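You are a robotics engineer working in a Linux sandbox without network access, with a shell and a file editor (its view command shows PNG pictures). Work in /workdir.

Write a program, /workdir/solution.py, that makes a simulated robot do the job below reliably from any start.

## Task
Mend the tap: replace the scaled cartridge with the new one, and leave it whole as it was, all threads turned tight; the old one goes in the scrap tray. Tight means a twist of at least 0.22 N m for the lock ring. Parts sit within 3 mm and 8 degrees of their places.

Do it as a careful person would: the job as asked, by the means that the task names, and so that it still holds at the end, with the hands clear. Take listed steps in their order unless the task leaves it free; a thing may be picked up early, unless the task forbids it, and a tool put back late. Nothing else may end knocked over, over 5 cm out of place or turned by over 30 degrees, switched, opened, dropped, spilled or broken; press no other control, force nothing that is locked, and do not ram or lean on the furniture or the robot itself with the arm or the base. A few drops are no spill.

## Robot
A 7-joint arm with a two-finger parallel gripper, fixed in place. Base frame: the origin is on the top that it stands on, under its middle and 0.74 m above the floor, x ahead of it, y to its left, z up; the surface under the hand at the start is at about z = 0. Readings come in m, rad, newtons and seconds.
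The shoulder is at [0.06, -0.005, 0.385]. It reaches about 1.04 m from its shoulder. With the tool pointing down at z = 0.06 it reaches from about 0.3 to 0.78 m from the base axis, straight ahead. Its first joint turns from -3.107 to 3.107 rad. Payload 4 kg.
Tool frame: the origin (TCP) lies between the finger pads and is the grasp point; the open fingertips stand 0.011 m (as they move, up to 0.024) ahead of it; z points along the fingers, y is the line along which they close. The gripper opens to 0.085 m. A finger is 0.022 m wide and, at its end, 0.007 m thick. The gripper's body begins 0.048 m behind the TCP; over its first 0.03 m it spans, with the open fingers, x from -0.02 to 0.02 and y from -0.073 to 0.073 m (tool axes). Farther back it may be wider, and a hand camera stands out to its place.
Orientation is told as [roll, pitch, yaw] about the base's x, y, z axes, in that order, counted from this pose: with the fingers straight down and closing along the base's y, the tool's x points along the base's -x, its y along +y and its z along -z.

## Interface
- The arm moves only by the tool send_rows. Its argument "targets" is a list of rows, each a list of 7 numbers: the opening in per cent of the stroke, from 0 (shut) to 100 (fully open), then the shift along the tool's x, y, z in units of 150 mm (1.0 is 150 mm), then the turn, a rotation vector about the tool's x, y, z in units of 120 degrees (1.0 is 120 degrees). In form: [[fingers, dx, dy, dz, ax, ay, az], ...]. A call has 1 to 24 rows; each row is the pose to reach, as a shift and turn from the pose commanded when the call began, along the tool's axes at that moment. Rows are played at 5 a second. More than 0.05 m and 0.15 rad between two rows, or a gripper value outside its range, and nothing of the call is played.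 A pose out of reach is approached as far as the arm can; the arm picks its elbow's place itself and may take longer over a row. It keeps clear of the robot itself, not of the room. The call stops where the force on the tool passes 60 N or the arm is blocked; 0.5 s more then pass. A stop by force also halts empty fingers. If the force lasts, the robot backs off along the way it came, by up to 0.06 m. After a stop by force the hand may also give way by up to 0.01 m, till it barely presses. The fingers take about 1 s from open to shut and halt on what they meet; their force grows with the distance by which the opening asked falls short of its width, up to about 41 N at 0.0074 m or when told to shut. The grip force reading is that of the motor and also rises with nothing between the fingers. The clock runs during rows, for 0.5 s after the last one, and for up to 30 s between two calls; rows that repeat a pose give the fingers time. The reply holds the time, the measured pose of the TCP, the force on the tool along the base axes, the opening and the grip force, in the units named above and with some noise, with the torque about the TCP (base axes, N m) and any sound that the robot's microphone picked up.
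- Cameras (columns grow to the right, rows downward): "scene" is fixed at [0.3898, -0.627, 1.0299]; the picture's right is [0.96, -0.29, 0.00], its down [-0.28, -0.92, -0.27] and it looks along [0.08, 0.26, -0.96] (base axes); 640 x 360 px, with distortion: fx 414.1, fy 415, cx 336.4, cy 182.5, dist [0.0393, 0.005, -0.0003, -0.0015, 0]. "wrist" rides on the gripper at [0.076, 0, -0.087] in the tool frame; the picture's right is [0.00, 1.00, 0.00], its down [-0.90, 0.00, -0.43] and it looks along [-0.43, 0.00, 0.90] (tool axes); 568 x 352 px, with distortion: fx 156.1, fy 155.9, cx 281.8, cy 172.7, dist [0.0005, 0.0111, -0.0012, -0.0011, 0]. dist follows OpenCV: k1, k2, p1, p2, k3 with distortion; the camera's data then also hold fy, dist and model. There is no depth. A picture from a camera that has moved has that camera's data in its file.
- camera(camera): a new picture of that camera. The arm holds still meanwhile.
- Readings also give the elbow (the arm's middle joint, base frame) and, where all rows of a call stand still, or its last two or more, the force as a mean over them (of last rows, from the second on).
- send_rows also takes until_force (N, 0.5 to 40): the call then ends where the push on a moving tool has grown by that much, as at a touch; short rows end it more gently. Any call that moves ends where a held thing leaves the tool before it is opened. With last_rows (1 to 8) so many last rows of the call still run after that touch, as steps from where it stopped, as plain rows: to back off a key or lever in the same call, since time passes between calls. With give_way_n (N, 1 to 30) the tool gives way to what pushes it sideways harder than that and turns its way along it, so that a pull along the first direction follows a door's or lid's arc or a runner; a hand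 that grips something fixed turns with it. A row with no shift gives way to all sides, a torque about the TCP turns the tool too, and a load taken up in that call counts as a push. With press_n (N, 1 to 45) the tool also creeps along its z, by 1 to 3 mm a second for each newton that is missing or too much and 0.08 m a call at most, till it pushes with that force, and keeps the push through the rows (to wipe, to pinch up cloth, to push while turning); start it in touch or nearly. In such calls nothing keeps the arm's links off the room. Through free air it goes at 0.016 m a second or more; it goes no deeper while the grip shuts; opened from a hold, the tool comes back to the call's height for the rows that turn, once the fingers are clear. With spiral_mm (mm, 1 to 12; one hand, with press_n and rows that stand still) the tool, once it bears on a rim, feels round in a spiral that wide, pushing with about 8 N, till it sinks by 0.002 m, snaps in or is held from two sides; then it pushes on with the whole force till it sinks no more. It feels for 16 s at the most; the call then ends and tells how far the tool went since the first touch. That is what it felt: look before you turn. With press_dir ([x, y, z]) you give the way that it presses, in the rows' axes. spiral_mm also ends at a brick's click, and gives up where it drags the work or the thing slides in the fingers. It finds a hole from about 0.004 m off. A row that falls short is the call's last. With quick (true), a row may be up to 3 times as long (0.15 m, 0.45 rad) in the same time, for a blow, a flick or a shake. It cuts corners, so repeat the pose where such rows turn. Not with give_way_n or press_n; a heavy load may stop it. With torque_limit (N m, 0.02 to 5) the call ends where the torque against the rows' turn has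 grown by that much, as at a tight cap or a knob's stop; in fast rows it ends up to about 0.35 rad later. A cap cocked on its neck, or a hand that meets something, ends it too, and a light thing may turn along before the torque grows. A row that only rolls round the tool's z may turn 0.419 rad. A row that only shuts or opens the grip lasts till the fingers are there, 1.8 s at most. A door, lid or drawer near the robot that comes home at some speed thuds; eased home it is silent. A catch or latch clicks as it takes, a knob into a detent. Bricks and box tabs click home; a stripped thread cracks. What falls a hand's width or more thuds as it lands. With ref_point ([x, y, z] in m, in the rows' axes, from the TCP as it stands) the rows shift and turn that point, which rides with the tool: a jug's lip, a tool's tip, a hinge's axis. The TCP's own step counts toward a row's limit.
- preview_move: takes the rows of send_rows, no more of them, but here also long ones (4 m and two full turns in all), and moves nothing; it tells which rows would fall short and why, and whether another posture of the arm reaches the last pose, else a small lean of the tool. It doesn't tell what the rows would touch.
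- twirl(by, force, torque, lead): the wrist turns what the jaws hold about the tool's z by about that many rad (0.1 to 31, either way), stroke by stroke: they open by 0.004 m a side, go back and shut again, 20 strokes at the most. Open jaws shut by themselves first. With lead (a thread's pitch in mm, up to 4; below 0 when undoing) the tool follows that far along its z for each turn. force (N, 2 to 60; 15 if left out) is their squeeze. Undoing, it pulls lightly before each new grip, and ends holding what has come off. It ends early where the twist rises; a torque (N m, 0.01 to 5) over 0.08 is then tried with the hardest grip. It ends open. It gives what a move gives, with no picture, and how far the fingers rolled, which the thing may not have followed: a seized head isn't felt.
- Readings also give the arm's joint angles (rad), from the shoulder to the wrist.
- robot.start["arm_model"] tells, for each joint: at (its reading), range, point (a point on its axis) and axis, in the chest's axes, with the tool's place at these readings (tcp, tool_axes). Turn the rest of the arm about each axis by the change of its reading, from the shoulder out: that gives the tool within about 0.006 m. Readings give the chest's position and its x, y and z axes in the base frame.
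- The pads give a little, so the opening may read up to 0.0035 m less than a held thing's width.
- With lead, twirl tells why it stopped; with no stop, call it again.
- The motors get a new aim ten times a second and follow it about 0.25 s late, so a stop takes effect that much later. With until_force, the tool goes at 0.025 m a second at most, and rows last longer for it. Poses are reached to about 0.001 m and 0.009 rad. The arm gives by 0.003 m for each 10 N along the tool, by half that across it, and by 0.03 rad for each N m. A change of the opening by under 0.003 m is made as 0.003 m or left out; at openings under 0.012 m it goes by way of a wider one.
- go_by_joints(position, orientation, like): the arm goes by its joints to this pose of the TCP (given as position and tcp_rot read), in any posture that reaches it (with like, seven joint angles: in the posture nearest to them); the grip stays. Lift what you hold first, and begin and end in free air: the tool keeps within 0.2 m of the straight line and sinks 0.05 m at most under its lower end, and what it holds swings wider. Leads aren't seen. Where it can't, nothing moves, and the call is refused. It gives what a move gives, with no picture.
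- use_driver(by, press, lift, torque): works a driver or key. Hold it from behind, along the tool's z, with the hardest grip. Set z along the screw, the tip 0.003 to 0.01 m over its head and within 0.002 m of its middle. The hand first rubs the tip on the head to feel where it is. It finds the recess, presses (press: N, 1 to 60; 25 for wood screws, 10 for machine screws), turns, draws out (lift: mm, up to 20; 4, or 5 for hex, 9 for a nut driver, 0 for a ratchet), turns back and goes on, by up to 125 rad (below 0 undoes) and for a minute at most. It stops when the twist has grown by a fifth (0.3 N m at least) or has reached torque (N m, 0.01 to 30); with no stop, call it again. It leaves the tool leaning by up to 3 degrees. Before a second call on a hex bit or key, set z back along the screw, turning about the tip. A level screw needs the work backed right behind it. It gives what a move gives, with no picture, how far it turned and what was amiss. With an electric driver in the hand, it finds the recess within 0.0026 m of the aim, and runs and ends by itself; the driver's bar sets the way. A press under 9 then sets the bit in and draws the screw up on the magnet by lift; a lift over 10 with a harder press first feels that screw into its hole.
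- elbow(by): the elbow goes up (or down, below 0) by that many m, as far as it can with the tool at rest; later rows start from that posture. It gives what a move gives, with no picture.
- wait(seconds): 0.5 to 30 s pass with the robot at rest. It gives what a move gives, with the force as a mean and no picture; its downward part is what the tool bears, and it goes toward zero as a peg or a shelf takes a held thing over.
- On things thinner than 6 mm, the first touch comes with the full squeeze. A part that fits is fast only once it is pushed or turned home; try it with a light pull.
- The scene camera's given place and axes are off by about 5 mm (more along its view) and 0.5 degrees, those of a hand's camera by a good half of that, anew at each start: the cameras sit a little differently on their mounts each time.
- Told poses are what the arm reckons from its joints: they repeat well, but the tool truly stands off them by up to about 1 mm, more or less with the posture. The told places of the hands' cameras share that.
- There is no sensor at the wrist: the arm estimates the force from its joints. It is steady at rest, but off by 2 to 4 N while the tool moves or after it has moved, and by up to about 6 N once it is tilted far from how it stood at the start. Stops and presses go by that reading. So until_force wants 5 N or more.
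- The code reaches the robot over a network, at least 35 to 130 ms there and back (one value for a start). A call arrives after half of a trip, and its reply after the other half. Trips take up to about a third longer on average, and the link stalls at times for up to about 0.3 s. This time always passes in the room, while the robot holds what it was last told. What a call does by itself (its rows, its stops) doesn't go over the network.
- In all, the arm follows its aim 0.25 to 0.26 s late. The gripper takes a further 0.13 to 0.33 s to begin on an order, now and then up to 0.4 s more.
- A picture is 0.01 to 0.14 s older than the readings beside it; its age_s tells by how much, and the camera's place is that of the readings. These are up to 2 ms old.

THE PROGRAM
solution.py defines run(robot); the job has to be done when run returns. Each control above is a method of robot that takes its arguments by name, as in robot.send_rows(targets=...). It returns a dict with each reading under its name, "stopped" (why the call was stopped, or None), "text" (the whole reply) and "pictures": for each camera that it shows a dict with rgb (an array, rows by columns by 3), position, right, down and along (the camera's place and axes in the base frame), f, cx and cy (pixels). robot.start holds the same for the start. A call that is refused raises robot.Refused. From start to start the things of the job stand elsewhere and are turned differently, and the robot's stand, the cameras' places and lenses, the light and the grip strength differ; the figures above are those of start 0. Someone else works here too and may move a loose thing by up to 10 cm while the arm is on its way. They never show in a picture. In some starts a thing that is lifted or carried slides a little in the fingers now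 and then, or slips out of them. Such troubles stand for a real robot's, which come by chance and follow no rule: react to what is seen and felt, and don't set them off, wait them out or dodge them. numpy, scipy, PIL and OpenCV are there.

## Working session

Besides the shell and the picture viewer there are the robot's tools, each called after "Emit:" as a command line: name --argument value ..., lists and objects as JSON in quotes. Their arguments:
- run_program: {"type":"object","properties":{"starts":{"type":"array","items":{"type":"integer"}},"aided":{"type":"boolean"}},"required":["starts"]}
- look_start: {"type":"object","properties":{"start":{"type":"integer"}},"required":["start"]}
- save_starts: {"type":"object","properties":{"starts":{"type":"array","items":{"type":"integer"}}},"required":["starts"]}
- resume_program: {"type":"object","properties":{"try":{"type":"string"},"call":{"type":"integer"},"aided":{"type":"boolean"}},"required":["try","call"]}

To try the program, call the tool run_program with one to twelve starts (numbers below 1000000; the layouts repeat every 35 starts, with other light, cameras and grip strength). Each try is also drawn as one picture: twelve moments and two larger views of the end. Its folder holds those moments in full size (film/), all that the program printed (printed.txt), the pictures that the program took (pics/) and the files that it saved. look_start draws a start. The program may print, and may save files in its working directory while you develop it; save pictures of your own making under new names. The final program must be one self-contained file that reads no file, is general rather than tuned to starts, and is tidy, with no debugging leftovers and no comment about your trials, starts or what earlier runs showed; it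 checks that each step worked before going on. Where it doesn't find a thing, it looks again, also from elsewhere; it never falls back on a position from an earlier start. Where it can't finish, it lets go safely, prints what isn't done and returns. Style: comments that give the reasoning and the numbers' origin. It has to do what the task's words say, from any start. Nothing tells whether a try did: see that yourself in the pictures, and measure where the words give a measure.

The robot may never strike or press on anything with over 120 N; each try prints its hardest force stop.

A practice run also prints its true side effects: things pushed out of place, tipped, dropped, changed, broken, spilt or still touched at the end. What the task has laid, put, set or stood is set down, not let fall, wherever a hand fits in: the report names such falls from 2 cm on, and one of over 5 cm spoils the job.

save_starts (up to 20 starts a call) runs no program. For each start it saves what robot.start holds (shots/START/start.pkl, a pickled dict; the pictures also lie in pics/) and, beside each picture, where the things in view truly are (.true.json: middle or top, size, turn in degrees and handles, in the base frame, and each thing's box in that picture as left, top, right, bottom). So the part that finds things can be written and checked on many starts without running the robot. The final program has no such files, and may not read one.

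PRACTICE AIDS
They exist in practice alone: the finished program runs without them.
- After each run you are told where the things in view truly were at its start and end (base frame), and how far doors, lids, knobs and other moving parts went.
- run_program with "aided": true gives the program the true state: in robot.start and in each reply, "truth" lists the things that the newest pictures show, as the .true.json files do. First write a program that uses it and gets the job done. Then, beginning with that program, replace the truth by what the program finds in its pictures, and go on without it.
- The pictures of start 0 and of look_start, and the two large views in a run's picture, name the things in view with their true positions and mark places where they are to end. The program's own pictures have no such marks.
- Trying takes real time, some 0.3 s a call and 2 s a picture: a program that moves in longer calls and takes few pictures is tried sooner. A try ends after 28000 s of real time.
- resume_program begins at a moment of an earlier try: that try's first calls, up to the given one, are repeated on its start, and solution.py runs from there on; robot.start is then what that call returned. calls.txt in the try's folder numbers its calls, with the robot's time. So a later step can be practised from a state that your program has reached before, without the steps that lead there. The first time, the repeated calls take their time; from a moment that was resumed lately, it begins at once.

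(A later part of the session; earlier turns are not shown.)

```bash
cd /workdir && cat dev/src/50_job*
```

```text
PITCH = 0.0015              # of the ring's thread, which is about three turns long
HALF_STROKE = 1.5           # the wrist turns the ring from this winding on one side to the other
# Where a part jams on its way onto the tap, it is tried again this far off: (x, y, yaw).
NUDGES = [(0, 0, 0)] + [(*(size * heading(angle)), turn) for size, turns in ((0.001, (0.05, -0.05)), (0.002, (0.11, -0.11)))
                        for angle, turn in zip(around(6), 3 * turns)]


class Job:
    """The mend, step by step."""

    def __init__(self, robot):
        self.lever = Part("lever", LEVER, 0.0234, 0.030, width=0.046, tips=0.0036, sides=2, entry=0.191, seat=0.1726,
                          proud=0.002, pointer=handle_turn, handle=0.085)
        self.shroud = Part("shroud", SHROUD, 0.0278, 0.027, width=0.0545, tips=0.003, sides=12, entry=0.163, seat=0.1447,
                           proud=0.002)
        self.ring = Part("lock ring", RING, 0.024, 0.0153, width=0.047, tips=0.0025, sides=12, entry=0.159, seat=0.1475,
                         proud=0.0045)
        self.old = Part("scaled cartridge", SCALED, 0.0175, 0.068, width=0.0237, tips=0.039, sides=12, entry=NECK_TOP,
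                        seat=0.1225)
        self.new = Part("new cartridge", CARTRIDGE, 0.0175, 0.068, width=0.0088, tips=0.0515, sides=4, entry=NECK_TOP,
                        seat=0.1225, pointer=lug_turn, on_tap=False)
        self.robot, self.bench = robot, Bench([self.lever, self.shroud, self.ring, self.old, self.new])
        self.hand = Hand(robot, self.bench)
        self.arm = self.hand.arm

    def steps(self):
        """(what it is, the part that it handles, how it is done), in the leaflet's order."""
        return [("find the tap", None, self.find_tap),
                ("find the tray and the new cartridge", None, self.find_others),
                ("take the lever off", self.lever, self.take_off),
                ("take the shroud off", self.shroud, self.take_off),
                ("take the lock ring off", self.ring, self.take_off),
                ("put the scaled cartridge in the tray", self.old, self.scrap),
                ("put the new cartridge in", self.new, self.put_on),
                ("screw the lock ring tight", self.ring, self.put_on),
                ("snap the shroud on", self.shroud, self.put_on),
                ("snap the lever on", self.lever, self.put_on)]

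    # ---- finding the kit

    def glimpses(self):
        """Views of the bench: those of the start, then new ones from ever other places."""
        yield View(self.robot.start["pictures"]["scene"])
        for bearing in (self.arm.bearing(self.arm.p), -1.5, -0.7, 0.0, 0.7, 1.5):
            xy = self.arm.shoulder[:2] + 0.42 * heading(bearing)
            self.hand.go(at(xy, 0.42), self.arm.wound(xy))
            yield self.hand.look()
            yield View(self.robot.camera(camera="scene")["pictures"]["scene"])

    def find_tap(self):
        """Find board and tap, and calibrate the hand's camera on them."""
        for view in self.glimpses():
            board = rough_board(view)
            plinth = None if board is None else rough_plinth(view, board)
            say('glimpse', board, plinth)  #D
            found = None if plinth is None else self.survey(board, plinth)
            if found is not None:
                self.bench.tap, self.bench.board = found
                for part in (self.lever, self.shroud, self.ring, self.old):
                    part.foot, part.axes = at(self.bench.tap, part.seat), spin(self.bench.tap[2])
                return
        raise Trouble("the tap is nowhere to be seen")

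    def survey(self, board, plinth):
        """Look at a supposed tap from above and from all round: (tap, board), or None if it is none."""
        arm, hand, shots = self.arm, self.hand, []

        def shoot(xy, z, winding):
            hand.go(at(xy, z), arm.wound(xy, winding))
            shots.append((hand.look(), arm.p, arm.R))
            return shots[-1][0]

        for winding in (0.0, 1.5, -1.5):    # glare can hide the lever's dots from one side
            view = shoot(plinth, 0.36, winding)
            nearer = rough_board(view)
            board = board if nearer is None else nearer
            seen = rough_plinth(view, board)
            if seen is None:
                continue
            plinth = seen
            score, red, blue = find_dots(view, plinth[:2], 0.05, HUB_Z)
            say('survey', board, plinth, round(score, 2))  #D
            if score > DOTS_CLEAR:
                break
        else:
            return None
        # The plinth gives the finer yaw, the dots tell which end of it is which.
        yaw = direction(red - blue) - np.pi / 2
        yaw += wrap(2 * (plinth[2] - yaw)) / 2
        tap = np.r_[(red + blue) / 2 - DOTS[0] * heading(yaw), yaw]
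        for z, winding in ((0.27, 0.77), (0.235, 2.3), (0.235, -0.77), (0.27, -2.3), (0.235, 0.0)):
            shoot(tap, z, winding)
        return hand.rig.calibrate(shots, tap, board)

    def find_others(self):
        """The tray stands behind the tap, so the search starts there."""
        self.find_tray(self.bench.tap[:2] + 0.2 * heading(self.bench.tap[2]))
        self.hand.seek(self.new)

    def find_tray(self, near):
        self.bench.tray = self.hand.scan(near, lambda view: rough_tray(view, self.bench.board), "the tray")
        say('tray', self.bench.tray)  #D

    def tap_moved(self, view):
        """Check by its plinth that the tap stands where it stood; if not, find it anew."""
        bench, old = self.bench, self.bench.tap

        def finder(view):
            plinth = rough_plinth(view, bench.board)
            if plinth is None:
                return None
            yaw = old[2] + wrap(2 * (plinth[2] - old[2])) / 2
            return fit_plinth(view, np.r_[plinth[:2] - PLINTH_X * heading(yaw), yaw])

        # One view of the plinth is good to 2 mm, so only more than that counts.
        tap = fit_plinth(view, old)
        say('plinth', tap if tap is None else (tap - old) * 1000)  #D
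        if tap is None or apart(tap, old) > 0.004:
            tap = self.hand.scan(old, finder, "the tap")
        if apart(tap, old) < 0.004:
            return False
        self.note_tap(tap)
        return True

    def note_tap(self, tap):
        """The tap stands loose and creeps a little under the work; what is on it goes along."""
        for part in self.bench.parts:
            if part.rests:
                part.foot, part.axes = at(tap, part.foot[2]), spin(tap[2])
        self.bench.tap = tap

    def measure(self, shape, low, high):
        """Where this shape is on the tap, its foot between two heights; None if it is not there.

        A view from straight above fixes x and y, one from beside that the height."""
        hand, bench = self.hand, self.bench
        z = bench.tap_top() + 0.042
        above = hand.look_down(at(bench.tap, NECK_TOP), z)
        hand.go(at(bench.tap, z), attitude(yaw_of(self.arm.R)))
        aside, R = hand.look(), spin(bench.tap[2])
        if self.tap_moved(aside):
            raise Trouble("the tap has been moved")
        score, foot = shape.search([above], at(bench.tap, low + 0.004), R, square_grid(0.008, 0.001))
        score_aside, foot = shape.search([aside], foot, R, np.outer(np.arange(low, high, 0.001) - foot[2], UP))
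        foot, _, share = shape.fit([above, aside], foot, R, UPRIGHT)
        say('measure', round(score, 2), round(score_aside, 2), round(share, 2), (foot[:2] - bench.tap[:2]) * 1000, round(foot[2], 4))  #D
        # Chrome scores less here than on the wood, since the plinth behind it is grey too.
        return foot if max(score, score_aside) > 0.33 and share > 0.33 else None

    def examine(self, part):
        """Find a part on the tap; False unless it rests there."""
        say('examine', part.name)  #D
        foot = self.measure(SUNK if part is self.new else part.shape, part.seat - 0.004, part.seat + 0.012)
        if foot is None:
            return False
        part.foot, part.on_tap = at(foot, max(foot[2], part.seat)), True
        if part.rests:      # the shroud's and the old cartridge's edges are too faint to give the axis
            faint = part in (self.shroud, self.old)
            self.note_tap(self.bench.tap if faint else np.r_[foot[:2], self.bench.tap[2]])
        return part.rests

    # ---- taking apart

    def take(self, part, lean=0.0):
        """Get the part into the hand, from the tap or from wherever it stands."""
        arm, hand, tap = self.arm, self.hand, self.bench.tap
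        if hand.hold:
            return
        if not part.on_tap:
            hand.fetch(part, (at(tap, part.seat), tap[2]))
            return
        foot = part.foot
        axes = [(attitude(part.yaw + twist, lean),) for twist in around(part.sides)]
        R, = pick(axes, lambda R: arm.ease(part.grasp(foot, R), R), f"the {part.name}")
        if part is self.ring:
            R = arm.wound(tap, -HALF_STROKE)
        self.surround(part, R)
        if part is self.ring:
            self.unscrew()
        else:
            hand.grip(part, part.width)
        hand.take_hold(part)
        # Lever and shroud pop off at about 8 N; a slow start keeps the arm from jumping then.
        hand.lift(foot[2] + 0.012, 0.002)
        hand.lift(self.bench.tap_top() + 0.015, 0.008)
        say('off', part.name, arm.sounds)  #D

    def surround(self, part, R):
        """Put the open fingers round a part on the tap."""
        self.arm.open_to(part.wide)
        self.hand.go(part.grasp(part.foot + UP * (part.height - part.tips + 0.006), R), R)
        self.hand.close_in(part.grasp(part.foot, R), R)

    def stroke(self, sense, push=0.0, **options):
        """Grip the ring anew and turn it half a turn along its thread, up for sense 1, down for -1.

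        Gives whether the stroke ran to its end."""
        arm, ring, tap = self.arm, self.ring, self.bench.tap
        start = arm.wound(tap, -sense * HALF_STROKE)
        p = ring.grasp(at(tap, ring.foot[2]), start)
        arm.open_to(ring.wide)
        arm.resync()
        arm.play(arm.route(p, p, start))
        arm.settle(p, start)
        self.hand.grip(ring, ring.width)
        rise = sense * PITCH * HALF_STROKE / np.pi
        whole = arm.line(arm.aim_p + (rise - push) * UP, arm.wound(tap, sense * HALF_STROKE), **options)
        ring.foot = at(tap, ring.foot[2] + PITCH * (arm.winding(tap, arm.R) + sense * HALF_STROKE) / (2 * np.pi))
        return whole

    def unscrew(self):
        """Turn the ring till a light pull lifts it, and keep hold of it."""
        arm, ring = self.arm, self.ring
        for _ in range(12):
            self.stroke(1)
            if ring.foot[2] > ring.seat + ring.proud - 0.001:
                # A ring that still holds keeps the arm back by all of the 3 mm, with about 10 N.
                before = arm.p[2]
                arm.rise(0.003, rest=2)
                say('pull', round((arm.p[2] - before) * 1000, 1), arm.opening)  #D
                if arm.p[2] - before > 0.0018:
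                    ring.foot = ring.foot + (arm.p[2] - before) * UP
                    return
                arm.rise(-0.003)
        arm.open_to(ring.wide)
        raise Trouble("the lock ring does not come off")

    def take_off(self, part):
        """Take a part off the tap and park it."""
        if part.on_tap:
            if not self.examine(part):
                raise Trouble(f"the {part.name} is not seen on the tap")
            self.take(part)
            self.hand.park()
            self.hand.confirm_standing(part)

    def scrap(self, part):
        """Stand the old cartridge in the tray. For a far tray the hand leans, and grips it so from the first."""
        arm, hand, bench = self.arm, self.hand, self.bench

        def ease(lean):
            R = arm.wound(bench.tray, 0.0, lean)
            return arm.ease(part.grasp(at(bench.tray[:2] + 0.01 * heading(arm.bearing(bench.tray)), TRAY_FLOOR), R), R)

        if bench.in_tray(part):
            return
        lean = max((0.6, 0.45, 0.3, 0.15, 0.0), key=ease)
        self.take(part, lean)
        for _ in range(4):
            # It need not stand in the very middle: the tray has 30 mm to spare round it.
            inward = -heading(arm.bearing(bench.tray))
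            places = [(at(bench.tray[:2] + shift * inward, TRAY_FLOOR), yaw) for shift in (0, 0.01, 0.02) for yaw in around(24)]
            foot, yaw = pick(places, lambda foot, yaw: arm.ease(*hand.hold.pose(foot, yaw)) - apart(foot, bench.tray), "the tray")
            hand.go(*hand.hold.pose(foot + 0.05 * UP, yaw))
            tray = rough_tray(hand.look(), bench.board)
            say('tray', tray, 'lean', lean)  #D
            if tray is None:
                self.find_tray(bench.tray)
                continue
            moved, bench.tray = apart(tray, bench.tray), tray
            if moved < 0.012:
                break
        else:
            raise Trouble("the tray does not stay where it is seen")
        hand.set_down(*hand.hold.pose(foot, yaw))
        hand.confirm_standing(part)
        if not bench.in_tray(part):
            raise Trouble("the scaled cartridge is not in the tray")

    # ---- building up

    def put_on(self, part):
        """Bring a part to its seat on the tap and make it fast there."""
        hand, bench = self.hand, self.bench
        if part is self.new and not part.on_tap:
            neck = self.measure(NECK, BODY_TOP - 0.004, BODY_TOP + 0.004)
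            if neck is None:
                raise Trouble("the tap's empty neck is not seen")
            self.note_tap(np.r_[neck[:2], bench.tap[2]])
        if not part.rests:
            self.take(part)
            self.lower(part)
            if not self.examine(part):
                raise Trouble(f"the {part.name} does not sit down on the tap")
        if part is self.ring:
            self.tighten()
        elif part is not self.new:
            self.snap(part)

    def lower(self, part):
        """Thread the held part onto the tap till it rests there, and let go."""
        arm, hand, tap = self.arm, self.hand, self.bench.tap
        hold, rest = hand.hold, part.seat + part.proud

        def height():
            return (arm.p + arm.R @ hold.foot)[2]

        def aim(xy, z, turn=0.0):
            pose = hold.pose(at(xy, z), tap[2] + turn)
            arm.line(*pose)
            arm.settle(*pose, hold.foot)

        hand.go(*hold.pose(at(tap, self.bench.tap_top() + 0.018), tap[2]))
        view = hand.look()
        hand.regard(view)
        if self.tap_moved(view):
            raise Trouble("the tap has been moved")
        aim(tap, height())
        arm.feel(height() - part.entry - 0.005, 8.0, 0.002)
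        arm.sounds.clear()
        stops_inside = 0
        for tried, (dx, dy, turn) in enumerate(NUDGES):
            # Once it is in, the tap holds it sideways, and only its yaw is left to try.
            xy = (arm.p + arm.R @ hold.foot)[:2] if stops_inside else tap[:2] + [dx, dy]
            aim(xy, height() + 0.003 * bool(tried), turn if part.pointer else 0.0)
            say('  off', ((arm.p + arm.R @ hold.foot)[:2] - tap[:2]) * 1000)  #D
            touched = arm.feel(height() - rest + 0.015, 6.0)
            hand.check_hold()
            say('lower', part.name, round(dx * 1000, 1), round(dy * 1000, 1), turn, touched, round((height() - rest) * 1000, 1), arm.reply["contact_force"], arm.sounds)  #D
            stops_inside += height() < part.entry - 0.008
            # It may only seem high for having slid in the fingers; a look will tell, once it cannot fall.
            if height() < rest + 0.0035 or stops_inside > 3:
                if tried and part is self.lever:
                    arm.line(R=spin(-turn) @ arm.aim_R)
                hand.let_go()
                return
        raise Trouble(f"the {part.name} jams on the tap")

    def snap(self, part):
        """Press a part home with the fingertips, since it would slide through a grip at the 25 N needed."""
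        arm, hand, tap = self.arm, self.hand, self.bench.tap
        opening = 0.030 if part is self.shroud else 0.012      # on the shroud, astride the cartridge's collar
        home = part.seat + part.height + finger_lead(opening)
        arm.open_to(opening)
        for force in (30.0, 40.0):
            hand.go(at(tap, home + 0.008), arm.wound(tap))
            arm.feel(0.024, force, 0.0012)
            high = arm.p[2] - home
            say('press', part.name, round(high * 1000, 1), arm.reply["contact_force"], arm.sounds)  #D
            arm.resync()
            if not arm.line(at(arm.p, home + 0.025), step=0.01):    # the part may pass for held and lost
                arm.line(at(arm.p, home + 0.025), step=0.01)
            # It snaps audibly. The fingertips give its height to 1 mm, half of what it sinks in snapping.
            if high < (0.002 if "snap" in arm.sounds else 0.0005 if force > 30 else -np.inf):
                part.foot = at(tap, part.seat)
                return
        raise Trouble(f"the {part.name} does not snap home")

    def tighten(self):
        """Screw the ring down till it bears with well over the 0.22 N m asked."""
        arm, ring, tap = self.arm, self.ring, self.bench.tap
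        self.surround(ring, arm.wound(tap, HALF_STROKE))
        for _ in range(14):
            # The push of 1 mm, some 3 N, starts the thread.
            whole = self.stroke(-1, push=0.001, torque_limit=0.3)
            say('stroke', whole, round(arm.winding(tap, arm.R), 2), round(arm.twist, 2), round(ring.foot[2], 4), arm.sounds)  #D
            if (not whole or arm.twist > 0.25) and self.nip_up():
                break
        else:
            arm.open_to(ring.wide)
            raise Trouble("the lock ring does not get tight")
        arm.open_to(ring.wide)
        if not (self.examine(ring) and ring.foot[2] < ring.seat + 0.002):
            raise Trouble("the lock ring binds before it is home")

    def nip_up(self):
        """Turn on in small steps and tell whether the ring is tight; the torque stop also trips on noise.

        A free ring reads 0.16 N m at most in the mean. A weak grip slips at about 0.4 N m."""
        twists = []
        for _ in range(18):
            self.arm.line(R=spin(-0.02) @ self.arm.aim_R)
            twists.append(self.arm.twist)
            if len(twists) > 2 and np.mean(twists[-3:]) > 0.55:
                break
        say('nip', np.round(twists, 2), self.arm.sounds)  #D
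        return np.mean(twists[-3:]) > 0.55 or np.mean(twists[-8:]) > 0.32

    # ---- when things go wrong

    def unload(self):
        """Take the held part off the tap, if it is on it, and park it."""
        self.arm.resync()
        if apart(self.arm.p, self.bench.tap) < 0.03:
            self.hand.lift(self.bench.tap_top() + 0.015, 0.003)
        self.hand.park()

    def recover(self, part):
        """Get the hand free, and the part standing on the board or resting on the tap."""
        if self.hand.hold:
            self.unload()
        self.arm.resync()
        self.hand.seek(part, lambda part: part is self.old and self.bench.in_tray(part))
        self.note_tap(self.bench.tap)

    def attempt(self, what, part, action):
        """Do one step, and make good what goes wrong in it up to seven times."""
        for left in range(7, -1, -1):
            try:
                if left < 7 and part:
                    self.recover(part)
                say('STEP', what)  #D
                return action(part) if part else action()
            except (Trouble, self.robot.Refused) as trouble:
                print(f"{what}: {trouble}")
                if not left:
                    raise Trouble(str(trouble)) from None

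    def withdraw(self):
        """Stand down what is held, and take the hand up and away from everything."""
        arm, hand = self.arm, self.hand
        try:
            if hand.hold:
                self.unload()
        except (Trouble, self.robot.Refused):
            if hand.hold:       # there is no good place, so it is set on whatever lies under it
                arm.feel(0.3, 6.0, 0.003)
        arm.open_to(STROKE)
        arm.resync()
        arm.line(at(arm.p, max(arm.p[2], 0.33)))


def run(robot):
    job = Job(robot)
    steps = job.steps()
    try:
        while steps:
            job.attempt(*steps[0])
            del steps[0]
        print("The tap is mended, and the scaled cartridge stands in the tray.")
    except Trouble:
        print("Not done: " + "; ".join(what for what, _, _ in steps) + ".")
    job.withdraw()
```

```bash
cd /workdir && cat dev/src/30_bench* dev/src/35_lie*
```

```text
def drum(origin, axes, bore, r, bottom, top):
    """A round solid or tube, between two heights on its z."""
    return np.r_[origin, np.ravel(axes), 0, 0, bore or -1, r, bottom, top]


def box(origin, axes, half, bottom, top):
    return np.r_[origin, np.ravel(axes), half, -9, 0, bottom, top]


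def gaps(points, blocks):
    """How far each point lies outside each of these drums and boxes, as [..., block]; below 0 inside it."""
    def outside(a, b):
        return np.hypot(np.maximum(a, 0), np.maximum(b, 0)) + np.minimum(np.maximum(a, b), 0)

    origins, axes = blocks[:, :3], blocks[:, 3:12].reshape(-1, 3, 3)
    x, y, z = (points @ axes[..., i].T - np.sum(origins * axes[..., i], 1) for i in range(3))
    length, width, bore, r, bottom, top = blocks[:, 12:].T
    off = outside(abs(x) - length, abs(y) - width)
    return outside(np.maximum(off - r, bore - off), np.maximum(bottom - z, z - top))


def room(p, R, balls, blocks):
    """The gap to each block from these balls (x, y, z in the tool's axes, radius), with the tool in this pose."""
    return np.min(gaps(p + balls[:, :3] @ R.T, blocks) - balls[:, 3:], 0)


LEANS = (-0.52, 1.2)    # leaned farther either way, the camera or the palm meets the board
SINK = 0.016            # a part that is let go may settle by this much


def hand_balls(opening, hold=None):
    """The hand and its load as balls, from the gripper's told sizes and a 9 cm wide camera."""
    inner, tip = opening / 2, finger_lead(opening)
    balls = [(0, 0, z, 0.047) for z in np.arange(-0.118, -0.33, -0.04)]
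    balls += [(0.072, y, -0.103, 0.027) for y in (-0.025, 0, 0.025)] + [(0.055, 0, -0.14, 0.04)]
    for side in (-1, 1):
        balls += [(x, side * (inner + 0.004), tip - back, 0.004) for x in (-0.0075, 0, 0.0075) for back in (0.003, 0.013, 0.023)]
        balls += [(0, side * (inner + 0.012), tip - 0.037, 0.014), (0, side * (inner + 0.019), tip - 0.056, 0.02),
                  (0, side * 0.052, -0.067, 0.023), (0, side * 0.018, -0.069, 0.023)]
    return np.array(balls + ([(*point, 0.0) for point in hold.hull] if hold else []), float)


@dataclass(eq=False)
class Part:
    """One of the tap's parts. Heights on the tap are those of its foot."""
    name: str
    shape: Shape
    radius: float
    height: float
    width: float                # the opening that reads when it is gripped
    tips: float                 # how far over its foot the fingertips grip it
    sides: int                  # in how many directions it can be gripped
    entry: float                # from here down it is a close fit on the tap
    seat: float                 # here it is home
    proud: float = 0.0          # by this much it rests higher till it is snapped or screwed home
    pointer: object = None      # finds its yaw, unless it is round
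    handle: float = 0.0         # length of its handle along -x
    foot: np.ndarray = None     # where it is believed to be; None while it is in the hand
    axes: np.ndarray = field(default_factory=lambda: np.eye(3))
    on_tap: bool = True

    @property
    def yaw(self):
        return direction(self.axes[:, 0])

    @property
    def middle(self):
        return self.foot + self.height / 2 * self.axes[:, 2]

    @property
    def wide(self):
        """An opening that passes it with 12 mm to spare on each side."""
        return 2 * self.radius + 0.024

    @property
    def rests(self):
        """Whether it lies on the tap as deep as it goes by its own weight, or deeper."""
        return self.on_tap and self.foot[2] < self.seat + self.proud + 0.003

    @cached_property
    def body(self):
        """Points on the rims of its drums and inside their walls, in its own axes."""
        rims = {(r, z) for *radii, bottom, top in self.shape.drums for r in radii if r for z in (bottom, top)}
        rims |= {((bore + r) / 2, (bottom + top) / 2) for bore, r, bottom, top in self.shape.drums}
        return np.concatenate([round_points(r, z, spacing=0.015)[0][:, 0] for r, z in sorted(rims)])

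    @cached_property
    def hull(self):
        """These and points on its handle."""
        return np.concatenate([self.body] + [line_points(*line, 0.015)[0][:, 0] for line in HANDLE if self.handle])

    def blocks(self):
        blocks = [drum(self.foot, self.axes, 0, r, 0, top) for _, r, _, top in self.shape.drums]
        if self.handle:
            half = self.handle / 2
            blocks.append(box(self.foot - half * self.axes[:, 0], self.axes, (half, 0.0075), 0.022, self.height))
        return blocks

    def grips(self):
        """Ways to grip it as it lies, across a drum or from end to end: (TCP, tool axes, width)."""
        level = direction(UP @ self.axes)       # this twist has the fingers close along a level line
        across = [(2 * r, z) for _, r, bottom, top in self.shape.drums if top - bottom > 0.012
                  for z in np.linspace(bottom + 0.002, top - 0.002, 4)]
        ways = [(attitude(level + twist, lean), across) for twist in around(16) for lean in around(48)]
        ways += [(spin(twist) @ tipped(np.pi / 2) @ attitude(side), [(self.height, self.height / 2)])
                 for twist in around(48) for side in (-np.pi / 2, np.pi / 2)]
        for turn, places in ways:
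            R = self.axes @ turn
            if R[2, 2] < 0 and abs(R[2, 1]) < 0.45 and LEANS[0] < lean_of(R) < LEANS[1]:
                for width, z in places:
                    yield self.foot + z * self.axes[:, 2] - (finger_lead(width) - 0.008) * R[:, 2], R, width

    def grasp(self, foot, R):
        """The TCP for a grip with these tool axes: the pads meet the part's axis 8 mm from their tips,
        and the lower corner of a leaning finger, 11 mm off its middle, is at the height `tips`."""
        lean = abs(lean_of(R))
        pads = foot + UP * (self.tips + 0.011 * np.sin(lean) + 0.008 * np.cos(lean))
        return pads - (finger_lead(self.width) - 0.008) * R[:, 2]


@dataclass
class Hold:
    """A part in the fingers: its foot and its axes in the tool's, and the opening that reads."""
    part: Part
    foot: np.ndarray
    axes: np.ndarray
    width: float

    def pose(self, foot, yaw):
        """The tool's pose that has the part upright at this place and yaw."""
        R = spin(yaw) @ self.axes.T
        return foot - R @ self.foot, R

    @property
    def hull(self):
        return self.foot + self.part.hull @ self.axes.T

    def setting(self):
        """How best to set the part down: (merit in m, the tool's lean, the TCP's height, how far the part sinks then).

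        If the hand cannot lean far enough to stand it up, on its side is halfway there. It rights itself
        from 0.6 of the tilt at which it would topple."""
        part, balls, options = self.part, hand_balls(self.width, self), []
        upright = np.arctan2(self.axes[0, 2], -self.axes[2, 2])
        for lean in np.clip(wrap(upright + np.array([0, 1.53, -1.53, np.pi, -upright])), *LEANS):
            up = attitude(0.0, lean)[2]
            tilt = np.arccos(np.clip(up @ self.axes[:, 2], -1, 1))
            height = np.max(balls[:, 3] - balls[:, :3] @ up)
            middle = height + up @ (self.foot + part.height / 2 * self.axes[:, 2])
            handle = abs(up @ self.axes[:, 0]) if part.handle else 0.0
            if tilt < 0.6 * np.arctan2(part.radius - part.handle / 6, part.height / 2):
                merit, sink = 0.3 - 0.1 * tilt, middle - part.height / 2
            elif abs(tilt - 1.55) < 0.06:
                merit, sink = 0.15 - 0.08 * handle, middle - part.radius
            else:
                merit, sink = (0.0 if tilt > 2.9 else -0.1 * tilt), middle - min(part.height / 2, part.radius)
            options.append((merit - 0.02 * abs(lean) - 1.5 * sink - 0.4 * (sink > SINK), lean, height, sink))
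        return max(options)


class Bench:
    """What stands where; the board, the tap and the tray as (x, y, yaw)."""

    def __init__(self, parts):
        self.parts = parts
        self.board = self.tap = self.tray = None

    def spot(self, along, across):
        return self.board[:2] + spin(self.board[2])[:2, :2] @ [along, across]

    def blocks(self, but=None):
        """All that is solid on the bench, but for one part; the table and the board come first."""
        middle, level = at(self.board, 0), spin(self.board[2])
        axis, R = at(self.tap, 0), spin(self.tap[2])
        blocks = [box(middle, level, (2, 2), -1, 0), box(middle, level, BOARD_HALF, -1, BOARD_Z)]
        blocks += [box(axis + PLINTH_X * R[:, 0], R, half, 0, top) for half, top in PLINTH_EDGES[1:]]
        blocks += [drum(axis, R, 0, 0.025, 0, BORE_FLOOR), drum(axis, R, 0.0178, 0.025, 0, BODY_TOP),
                   drum(axis, R, 0.0178, 0.0206, 0, NECK_TOP)]
        # The spout rises from the column at 17 degrees, and its end turns down.
        blocks += [drum(axis + R @ [-0.025, 0, 0.099], R @ tipped(-1.27), 0, 0.011, 0, 0.12),
                   drum(axis - 0.137 * R[:, 0], R, 0, 0.012, 0.1, 0.142)]
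        if self.tray is not None:
            for side in range(4):
                wall = spin(self.tray[2] + side * np.pi / 2)
                blocks.append(box(at(self.tray, 0) + (TRAY_HALF[side % 2] - 0.003) * wall[:, 0], wall,
                                  (0.003, TRAY_HALF[1 - side % 2]), 0, 0.037))
        for part in self.parts:
            if part is not but and part.foot is not None:
                blocks += part.blocks()
        return np.array(blocks)

    def leaflets(self):
        """Where they may stand: 0.265 high, on the robot's side, leaning away from 0.19 off the board's middle line."""
        middle, level = at(self.board, 0), spin(self.board[2])
        side = level @ spin(np.copysign(np.pi / 2, -middle @ level[:, 1]))
        return box(middle + 0.295 * side[:, 0], side @ tipped(0.29), (0.1, 0.45), -0.1, 0.25)[None]

    def obstacles(self, but=None):
        return np.r_[self.blocks(but), self.leaflets()]

    def ground(self, places):
        """The height of what a loose part would stand on at these places."""
        tap = (places[..., :2] - self.tap[:2]) @ spin(self.tap[2])[:2, :2] - [PLINTH_X, 0]
        z = np.where(on_board(places[..., :2], self.board), BOARD_Z, 0.0)
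        z = np.where(np.all(abs(tap) < PLINTH_HALF - 0.01, -1), PLINTH_TOP, z)
        if self.tray is not None:
            z = np.where(np.linalg.norm(places[..., :2] - self.tray[:2], axis=-1) < TRAY_HALF[0], TRAY_FLOOR, z)
        return z

    def in_tray(self, part):
        return apart(part.middle, self.tray) < TRAY_HALF[0] - part.radius and part.middle[2] < TRAY_FLOOR + 0.04

    def tap_top(self, but=None):
        return max([NECK_TOP] + [part.foot[2] + part.height for part in self.parts if part.on_tap and part is not but])


def tilts(step):
    """Axes for a part's z pointing every way, about `step` apart."""
    return [spin(towards) @ tipped(tilt) for tilt in np.linspace(0, np.pi, round(np.pi / step) + 1)
            for towards in around(max(1, round(2 * np.pi * np.sin(tilt) / step)))]


def box_grid(half, pitch):
    return np.concatenate([square_grid(half, pitch) + z * UP for z in np.unique(square_grid(half, pitch)[:, 0])])


def likely_places(part, views, earlier, bench):
    """The few places on and round the board where the part may lie, the likeliest first.

    The new cartridge gives itself away by its blue. Chrome only mirrors what lies round it, so the other
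    parts are sought where the views differ from earlier ones, taken from the same poses."""
    def levels(view):
        return np.log(sample(cv2.GaussianBlur(view.rgb, (0, 0), 1.0), view.project(places)) + 15)

    grid = np.moveaxis(np.mgrid[-0.54:0.54:0.004, -0.26:0.26:0.004, 0:1], 0, -1)[:, :, 0]
    places = at(bench.board, 0) + grid @ spin(bench.board[2]).T
    places[..., 2] = bench.ground(places) + 0.014
    blocks, votes, voters = bench.blocks(but=part)[2:], 0, 0
    for view, old in zip(views, earlier):
        # A known thing must not pass for the part, so no place inside or behind one counts.
        clear = view.inside(view.project(places)) & ~view.behind_hand(places)
        for share in np.arange(0, 0.6, 0.04):
            clear[clear] = gaps(places[clear] + share * (view.origin - places[clear]), blocks).min(1) > 0.004
        if part.shape.tint is blue:
            sign = 2 * sample(view.tinted(blue), view.project(places))
        else:       # grain makes up to 0.05 of the difference
            sign = np.clip(abs(levels(view) - levels(old)).max(-1) / 0.15 - 0.4, 0, 1)
        weight = clear / np.sum((view.origin - places) ** 2, -1) * 0.15
        votes, voters = votes + weight * sign, voters + weight
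    scores = ndimage.gaussian_filter(votes / (voters + 0.3), 2.5)
    scores *= np.where(on_board(places[..., :2], bench.board, 0.02), 1.0, 0.7)
    peaks = (scores == ndimage.maximum_filter(scores, 13)) & (scores > 0.3)
    say('likely', [(round(float(s), 2), m.round(3).tolist()) for s, m in sorted(zip(scores[peaks], places[peaks]), key=lambda x: -x[0])[:4]])  #D
    far = 0 if part.foot is None else np.linalg.norm(places[peaks][:, :2] - part.foot[:2], axis=1)
    return places[peaks][np.argsort(far - scores[peaks])][:4] + 0.008 * UP


def how_it_lies(part, views, near, half, blocks):
    """The pose that suits the views best, with the part's middle within `half` of a place: (score, foot, axes).

    The part must touch something and sink into nothing, which also keeps the tap itself from passing for it."""
    def sunk(feet, axes, hull):
        return gaps(feet[..., None, :] + hull @ axes.T, blocks).min((-2, -1)) < -0.005

    def best(poses, count, alike=0.0):
        """So many of the best, without those that lie like a better one to within this angle."""
        kept = []
        for pose in sorted(poses, key=lambda pose: -pose[0]):
            if len(kept) < count and all(np.linalg.norm(pose[1] + pose[2] @ middle - foot - axes @ middle) >= 0.02 * alike
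                                         or pose[2][:, 2] @ axes[:, 2] <= np.cos(alike) for _, foot, axes in kept):
                kept.append(pose)
        return kept

    def nudged(shape, views, foot, axes, size):
        """The best pose one step of this size (rad) away, with the shifts that such a turn gives the rim."""
        turns = [(0, 0, 0)] + [(*heading(angle), 0) for angle in around(6)] + [UP, -UP] * bool(shape.lines)
        tries = [axes @ Rotation.from_rotvec(size * np.array(turn)).as_matrix() for turn in turns]
        shifts = box_grid(0.03 * size, 0.015 * size)
        return best([(*shape.search(views, foot + (axes - R) @ middle, R, shifts, colour), R) for R in tries], 1)[0]

    def fitted(shape, foot, axes):
        _, foot, axes = nudged(shape, views, foot, axes, 0.06)
        foot, axes, share = shape.fit(views, foot, axes, [0.002] * 3 + [0.06, 0.06, 0.06 if shape.lines else 1e-4], axes, middle[2])
        return (shape.search(views, foot, axes, np.zeros((1, 3)), colour)[0] + share) / 2, foot, axes

    colour = part.shape.trust
    middle, shifts = part.height / 2 * UP, box_grid(half, 0.004)
    clear = gaps(near + shifts, blocks).min(1)
    hollow = part.shape.drums[0][0]
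    shifts = shifts[(clear > -0.004 - hollow) & (clear < np.hypot(part.radius, middle[2]) + 0.005)]
    soft, poses = [view.softened(near, 0.001) for view in views], []
    for axes in tilts(0.26):
        scores = np.mean([part.shape.scores(view, near - axes @ middle, axes, shifts, colour) for view in soft], 0)
        top = np.argsort(-scores)[:40]
        feet = near - axes @ middle + shifts[top]
        poses += [(scores[top[i]], feet[i], axes) for i in np.flatnonzero(~sunk(feet, axes, part.body))[:12]]
    _DBG[:] = [best(poses, 100, 0.4)]  #D
    poses = [nudged(part.shape, views, foot, axes, 0.13) for _, foot, axes in best(poses, 30, 0.4)]
    poses = [fitted(part.shape, foot, axes) for _, foot, axes in best(poses, 8, 0.15)]
    for i, (_, foot, axes) in enumerate(poses if part.handle else []):
        turns = np.array([turn for turn in around(180) if not sunk(foot, axes @ spin(turn), part.hull)] or [0.0])
        scores = handle_scores(views, foot, axes, turns) + dot_scores(views, foot, axes, turns)
        poses[i] = fitted(WHOLE_LEVER, foot, axes @ spin(crest(turns, scores)[1]))
    poses = [pose for pose in poses if not sunk(*pose[1:], part.hull)]
    _DBG.extend(poses)  #D
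    return best(poses + [(0.0, near, np.eye(3))], 1)[0]
_DBG = []  #D
```

```bash
cd /workdir && cat dev/src/23_shapes* dev/src/22_edges*
```

```text
def round_points(r, z, middle=(0.0, 0.0), spacing=0.002):
    """Points round a level circle, each with a neighbour, and the outward directions."""
    angles = np.linspace(0, 2 * np.pi, max(10, int(2 * np.pi * r / spacing)), endpoint=False)
    outward = np.column_stack([np.cos(angles), np.sin(angles), 0 * angles])
    points = at(middle, z) + r * outward
    return np.stack([points, points + 1e-4 * np.cross(UP, outward)], 1), outward


def brass(rgb):
    """0 on wood (ln green/blue about 0.35), 1 on brass (0.8 and more)."""
    return np.clip((np.log((rgb[..., 1] + 6) / (rgb[..., 2] + 6)) - 0.45) / 0.3, 0, 1)


def chrome(rgb):
    """1 on grey, 0 on wood, on the bench's green and on blue."""
    return np.clip(2 - abs(np.log((rgb[..., 1] + 6) / (rgb[..., 2] + 6)) - 0.08) / 0.12, 0, 1)


def blue(rgb):
    return np.clip(-warmth(rgb) / 0.3, 0, 1)


def tan(rgb):
    """1 on the old cartridge's scale, and on wood too; 0 on the plinth and in the tray."""
    return np.clip((warmth(rgb) - 0.25) / 0.15, 0, 1) * np.clip((0.55 - redness(rgb)) / 0.15, 0, 1)


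def line_points(start, end, outward, spacing):
    """Points along a straight edge, each with a neighbour, and the outward directions."""
    way = np.subtract(end, start)
    count = int(np.linalg.norm(way) / spacing)
    points = start + np.outer((np.arange(count) + 0.5) / max(count, 1), way)
    return np.stack([points, points + 1e-4 * way / np.linalg.norm(way)], 1), np.tile(outward, (count, 1))


class Shape:
    """What a part looks like, in its own axes from the middle of its foot.

    circles: (r, z, middle, contrast) of its round edges; lines: (start, end, outward) of straight ones;
    drums: (bore, r, bottom, top) that make up its bulk; tint: the test of the colour on the circles
    `coloured` (r, z), which what lies round the part should fail."""

    def __init__(self, circles, drums, tint, coloured, lines=()):
        self.circles, self.drums, self.tint, self.coloured, self.lines = circles, drums, tint, coloured, lines
        # The colour's weight in any pose and place: chrome mirrors what lies beside it, tan is the wood's too.
        self.trust = {chrome: 0.0, tan: 0.1}.get(tint, 0.3)
        self.marks = [(*round_points(r, z, middle), contrast) for r, z, middle, contrast in circles]
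        self.marks += [(*line_points(*line, 0.002), None) for line in lines]
        halo = [(r + 0.005, z) for _, r, bottom, top in drums for z in (bottom - 0.003, top + 0.003)]
        self.inner, self.outer = (np.concatenate([round_points(r, z, spacing=0.008)[0][:, 0] for r, z in rings])
                                  for rings in (coloured, halo))

    def visible(self, points, eye):
        """Which points have no drum's wall between them and the eye; a foot's edge shows up to 1.3 mm high."""
        way = eye - points + 1e-9
        nearest = -np.sum(points[:, :2] * way[:, :2], 1) / np.sum(way[:, :2] ** 2, 1)
        clear = np.ones(len(points), bool)
        for bore, r, bottom, top in self.drums:
            enter, leave = np.clip(np.sort([(z - points[:, 2]) / way[:, 2] for z in (bottom + 0.0013, top)], 0), 0, 1)
            first, closest, last = (np.linalg.norm(points[:, :2] + share[:, None] * way[:, :2], axis=1)
                                    for share in (enter, np.clip(nearest, enter, leave), leave))
            clear &= (leave - enter < 1e-4) | (closest > r - 0.0002) | (np.maximum(first, last) < bore + 0.0002)
        return clear

    def edges(self, view, foot, R):
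        """(points, outward, contrast) for each edge that the part does not hide, its drums' flanks included."""
        eye = (view.origin - foot) @ R
        marks, off_axis = list(self.marks), np.hypot(*eye[:2])
        for _, r, bottom, top in self.drums:
            for side in (-1, 1) if off_axis > 1.5 * r else ():
                outward = at(heading(direction(eye) + side * np.arccos(r / off_axis)), 0)
                marks.append((*line_points(r * outward + bottom * UP, r * outward + top * UP, outward, 0.002), None))
        clear = self.visible(np.concatenate([points[:, 0] for points, _, _ in marks]), eye)
        for (points, outward, contrast), keep in zip(marks, np.split(clear, np.cumsum([len(m[0]) for m in marks]))):
            if keep.sum() > 1:
                yield points[keep], outward[keep], contrast

    def scores(self, view, foot, R, shifts, colour=0.4):
        """How like the part the picture is at each place foot + shifts, by edge directions and colour: 0..1."""
        eye = (view.origin - foot) @ R
        points = foot + np.concatenate([points for points, _, _ in self.edges(view, foot, R)])[::2] @ R.T
        points = points[view.inside(view.project(points[:, 0])) & ~view.behind_hand(points[:, 0])]
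        if len(points) < 8:
            return np.zeros(len(shifts))
        # An edge that runs away from the camera counts for less, as it shows shorter.
        way = points[:, 0] - view.origin
        length = np.linalg.norm(np.cross(points[:, 1] - points[:, 0], way), axis=1) / np.linalg.norm(way, axis=1)
        wanted = view.across(points[:, 0], points[:, 1]) * length[:, None] / length.sum()
        grain = view.sweep(view.grain, points[:, 0], shifts)
        score = (1 - colour) * grain.reshape(len(shifts), -1) @ wanted.astype(np.float32).ravel()
        # A point is seen beside the part if one far behind it is visible.
        for patch, sign in ((self.inner[self.visible(self.inner, eye)], colour),
                            (self.outer[self.visible(2 * self.outer - eye, eye)], -colour)):
            if colour and len(patch):
                score += sign * view.sweep(view.tinted(self.tint), foot + patch @ R.T, shifts).mean(1)
        return score

    def search(self, views, foot, R, shifts, colour=0.4, cost=0.0):
        """The best of the places foot + shifts over these views: (score, place).

        With a `cost` for each m of shift, the part stays put unless the pictures speak against that."""
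        scores = np.mean([self.scores(view, foot, R, shifts, colour) for view in views], 0)
        best = np.argmax(scores - cost * np.linalg.norm(shifts, axis=1))
        return float(scores[best]), foot + shifts[best]

    def fit(self, views, foot, R, slack, axes=np.eye(3), pivot=0.0):
        """Fit the edges: (foot, axes of the part, share of its edges that were found).

        `slack` is the spread expected about the pose given, in shift and in turn along `axes`.
        The part turns about the point at the height `pivot` over its foot."""
        def pose(change):
            turned = Rotation.from_rotvec(axes @ change[3:]).as_matrix() @ R
            return foot + axes @ change[:3] + pivot * (R - turned)[:, 2], turned

        def misses(change):
            p, turned = pose(change)
            return np.concatenate([np.sum((view.project(p + points @ turned.T) - pixels) * normals, 1)
                                   for view, points, pixels, normals in marks])

        slack, change = np.asarray(slack, float), np.zeros(6)
        for reach in (3.0, 2.0, 1.5):
            (p, turned), marks, sought = pose(change), [], 0
            for view in views:
                for points, outward, contrast in self.edges(view, p, turned):
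                    placed = p + points @ turned.T
                    pixels, normals, slope = find_edges(view, placed, outward @ turned.T, reach, contrast)
                    marks.append((view, points[slope > 2.5, 0], pixels[slope > 2.5], normals[slope > 2.5]))
                    sought += np.sum(~view.behind_hand(placed[:, 0]))
            change = slack * least_squares(lambda c: np.r_[0.8 * damped(misses(c * slack), reach / 4), c],
                                           change / slack, max_nfev=12).x
        return *pose(change), np.sum(abs(misses(change)) < 0.7) / max(sought, 1)


def damped(misses, scale):
    """Misses (pixels) that count ever less beyond `scale`, since some edges found are the wrong ones."""
    return np.sign(misses) * scale * np.sqrt(np.log1p((misses / scale) ** 2))


def square_grid(half, pitch):
    ticks = np.arange(-round(half / pitch), round(half / pitch) + 1) * pitch
    return np.array([(x, y, 0.0) for x in ticks for y in ticks])


AXIS = (0.0, 0.0)
BLUE_INSIDE, RED_INSIDE = np.array([0.5, 0.0, -0.5]), np.array([-0.5, 0.5, 0.0])
LEVER = Shape([(0.0208, 0.0299, AXIS, None), (0.0234, 0.0011, AXIS, None), (0.0057, 0.0, AXIS, None),
               (0.0027, 0.0299, (DOTS[0], DOTS[1]), RED_INSIDE), (0.0027, 0.0299, (DOTS[0], -DOTS[1]), BLUE_INSIDE)],
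              [(0.0, 0.0234, 0.0, 0.026), (0.0, 0.0208, 0.026, 0.0299)], chrome, [(0.016, 0.0299), (0.016, 0.0)])
# With its handle the lever is found more surely, but only where its turn about the hub is known.
HANDLE = [((-0.0875, y, z), (-0.024, y, z), (0.0, np.sign(y), 0.0)) for y in (-0.0075, 0.0075) for z in (0.0295, 0.022)]
WHOLE_LEVER = Shape(LEVER.circles, LEVER.drums, chrome, LEVER.coloured, HANDLE)
SHROUD = Shape([(0.0132, 0.027, AXIS, None), (0.0278, 0.0005, AXIS, None), (0.0278, 0.020, AXIS, None)],
               [(0.026, 0.0278, 0.0, 0.020), (0.0132, 0.024, 0.024, 0.027)], chrome, [(0.019, 0.027), (0.019, 0.025)])
RING = Shape([(0.024, 0.0153, AXIS, None), (0.0125, 0.0153, AXIS, None), (0.0241, 0.0012, AXIS, None)],
             [(0.021, 0.024, 0.0, 0.0153), (0.0125, 0.021, 0.0125, 0.0153)], brass, [(0.018, 0.0153), (0.018, 0.0125)])
CARTRIDGE = Shape([(0.0171, 0.0082, AXIS, BLUE_INSIDE), (0.0173, 0.0369, AXIS, BLUE_INSIDE),
                   (0.012, 0.0369, AXIS, -BLUE_INSIDE), (0.012, 0.0494, AXIS, None), (0.0171, 0.0, AXIS, None)],
                  [(0.0, 0.0171, 0.0, 0.0369), (0.0, 0.012, 0.0369, 0.0494), (0.0, 0.006, 0.0494, 0.068)],
                  blue, [(0.015, 0.037), (0.0172, 0.03), (0.0172, 0.015)])
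SCALED = Shape([(r, z, middle, None) for r, z, middle, _ in CARTRIDGE.circles[1:]], CARTRIDGE.drums,
               tan, CARTRIDGE.coloured)
# In the tap only the cartridge's top shows, inside the neck.
SUNK = Shape(CARTRIDGE.circles[1:4], CARTRIDGE.drums[1:], blue, CARTRIDGE.coloured[:1])
NECK = Shape([(0.0178, 0.0125, AXIS, None), (0.0206, 0.0125, AXIS, None)], [(0.0178, 0.0206, 0.0, 0.0125)],
             brass, [(0.0192, 0.0125)])


def turned_copies(points, foot, R, turns):
    """A part's points for each of these turns about its own axis: (turn, point, xyz)."""
    return foot + np.einsum("ij,tjk,nk->tni", R, spin(turns), points)


def handle_scores(views, foot, R, turns):
    """How well each turn of the lever fits the edges of its handle; unlike its dots they outlast glare."""
    edges = np.concatenate([line_points(*line, 0.003)[0] for line in HANDLE[::2]])
    points, onward = turned_copies(edges[:, 0], foot, R, turns), turned_copies(edges[:, 1], foot, R, turns)
    total = count = 0
    for view in views:
        pixels = view.project(points)
        seen = view.inside(pixels) & ~view.behind_hand(points)
        agreement = np.sum(sample(view.grain, pixels) * view.across(points, onward), -1)
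        total, count = total + np.sum(agreement * seen, 1), count + seen.sum(1)
    return total / np.maximum(count, len(edges) / 2)


def handle_turn(views, foot, R, turns):
    return crest(turns, handle_scores(views, foot, R, turns))


def dot_scores(views, foot, R, turns):
    """How much warmer the red dot's place is than the blue one's, for each turn; 0 where they face away."""
    points = turned_copies(np.array([(DOTS[0], side * DOTS[1], 0.0299) for side in (1, -1)]), foot, R, turns)
    facing = [view for view in views if (view.origin - points[0, 0]) @ R[:, 2] > 0.02]
    return sum(sample(view.tinted(warmth), view.project(points)) @ [0.5, -0.5] for view in facing) / max(len(facing), 1)


def lug_turn(views, foot, R, turns):
    """(score, turn) that fits the white lug at the cartridge's -y.

    In the lesser of red and blue it is twice as bright as the wood or the blue body beside it."""
    lug = np.array([(x, -r, z) for x in (-0.002, 0.0, 0.002) for r, z in ((0.0186, 0.031), (0.0198, 0.031))])
    best = np.zeros(len(turns))
    for view in views:
        white = np.log(np.minimum(view.rgb[..., 0], view.rgb[..., 2]) + 20)
        levels, seen = [], True
        for aside in (0.0, -0.42, 0.42):
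            points = turned_copies(lug, foot, R, turns + aside)
            levels.append(sample(white, view.project(points)).mean(1))
            clear = CARTRIDGE.visible((points.reshape(-1, 3) - foot) @ R, (view.origin - foot) @ R)
            seen &= np.all(clear.reshape(len(turns), -1) & ~view.behind_hand(points), 1)
        best = np.maximum(best, np.where(seen, levels[0] - np.maximum(*levels[1:]), 0))
    return crest(turns, best)


def crest(turns, scores):
    """The top score and the middle of the hump that it stands on."""
    top = np.argmax(scores)
    offsets = wrap(turns - turns[top])
    weights = np.maximum(scores - 0.6 * scores[top], 0) * (abs(offsets) < 0.25) + 1e-9 * (offsets == 0)
    return float(scores[top]), turns[top] + weights @ offsets / weights.sum()


def find_edges(view, points, outward, reach, contrast=None):
    """For each point of a modelled outline, the strongest edge across it within `reach` pixels.

    `points` is (n, 2, 3): each with a neighbour a little way along the outline; `outward` points
    off the outline. `contrast` weighs red, green and blue into a value that must rise outwards;
    without it any change of colour counts. Gives pixels, unit normals and slopes (levels a pixel)."""
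    pixels = view.project(points[:, 0])
    along = view.project(points[:, 1]) - pixels
    along /= np.maximum(np.linalg.norm(along, axis=1, keepdims=True), 1e-9)
    normal = along[:, ::-1] * [1, -1]
    normal *= np.where(np.sum(normal * (view.project(points[:, 0] + 1e-4 * outward) - pixels), 1) < 0, -1, 1)[:, None]
    steps = np.arange(-reach - 2, reach + 2.01, 0.25)
    across = pixels[:, None] + steps[:, None] * normal[:, None]
    profile = sum(sample(view.rgb, across + side * along[:, None], cv2.INTER_CUBIC) for side in (-0.8, 0, 0.8)) / 3
    slope = 4 * ndimage.gaussian_filter1d(profile, 2.0, axis=1, order=1)[:, 7:-7]
    steps = steps[7:-7]
    slope = np.linalg.norm(slope, axis=2) / np.sqrt(3) if contrast is None else slope @ contrast
    # Of two like edges the nearer one wins; a slope that still rises at the search's end is none.
    peak = (slope[:, 1:-1] >= slope[:, :-2]) & (slope[:, 1:-1] > slope[:, 2:])
    worth = peak * slope[:, 1:-1] * (1 - 0.5 * (steps[1:-1] / reach) ** 2)
    rows, k = np.arange(len(pixels)), np.argmax(worth, 1) + 1
    low, top, high = slope[rows, k - 1], slope[rows, k], slope[rows, k + 1]
    offset = steps[k] + 0.125 * np.clip((high - low) / np.maximum(2 * top - low - high, 1e-6), -1, 1)
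    found = (worth[rows, k - 1] > 0) & view.inside(pixels, reach + 2) & ~view.behind_hand(points[:, 0])
    return pixels + offset[:, None] * normal, normal, np.where(found, top, 0.0)


DOTS_CLEAR = 0.08    # a clear pair scores 0.15 to 0.35; glare or chance 0.04 at most


def find_dots(view, centre, half, z):
    """The red and the blue dot on the lever's hub at height z: (score, red xy, blue xy)."""
    pitch = 0.0005
    rgb, seen, places = view.plan(centre, half + 0.012, z, pitch)
    red, green, blue = np.moveaxis(rgb, -1, 0)
    fields = (red - green) / (red + green + 30), (blue - red) / (blue + red + 30)
    x, y = np.mgrid[-14:15, -14:15] * pitch
    spots = []
    for field in fields:
        # A dot stands above its surroundings on every side, which an edge does not.
        smooth = cv2.GaussianBlur(field, (0, 0), 2.0)
        rim = (abs(np.hypot(x, y) - 0.0058) < pitch).astype(np.uint8)
        spots.append(np.where(seen, smooth - cv2.dilate(smooth, rim), -1).astype(np.float32))
    x, y = np.mgrid[-30:31, -30:31] * pitch
    apart = (abs(np.hypot(x, y) - 2 * DOTS[1]) < 0.0015).astype(np.uint8)
    score = np.minimum(spots[0], cv2.dilate(spots[1], apart))
    first = places[np.unravel_index(np.argmax(score), score.shape)]
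    partner = np.where(abs(np.linalg.norm(places - first, axis=-1) - 2 * DOTS[1]) < 0.0015, spots[1], -1)
    second = places[np.unravel_index(np.argmax(partner), score.shape)]
    middles = []
    for middle, field in zip((first, second), (red - green, blue - red)):
        for _ in range(3):
            r = np.linalg.norm(places - middle, axis=-1)
            lift = field - np.median(field[abs(r - 0.0058) < 0.0008])
            peak = max(np.median(lift[r < 0.0015]), 1e-3)
            weight = np.clip(lift / peak, 0.2, 0.8) - 0.2
            weight = weight * (r < 0.0052) + 1e-9 * (r < 0.001)
            middle = np.tensordot(weight, places, 2) / weight.sum()
        middles.append(middle)
    return float(score.max()), *middles
```

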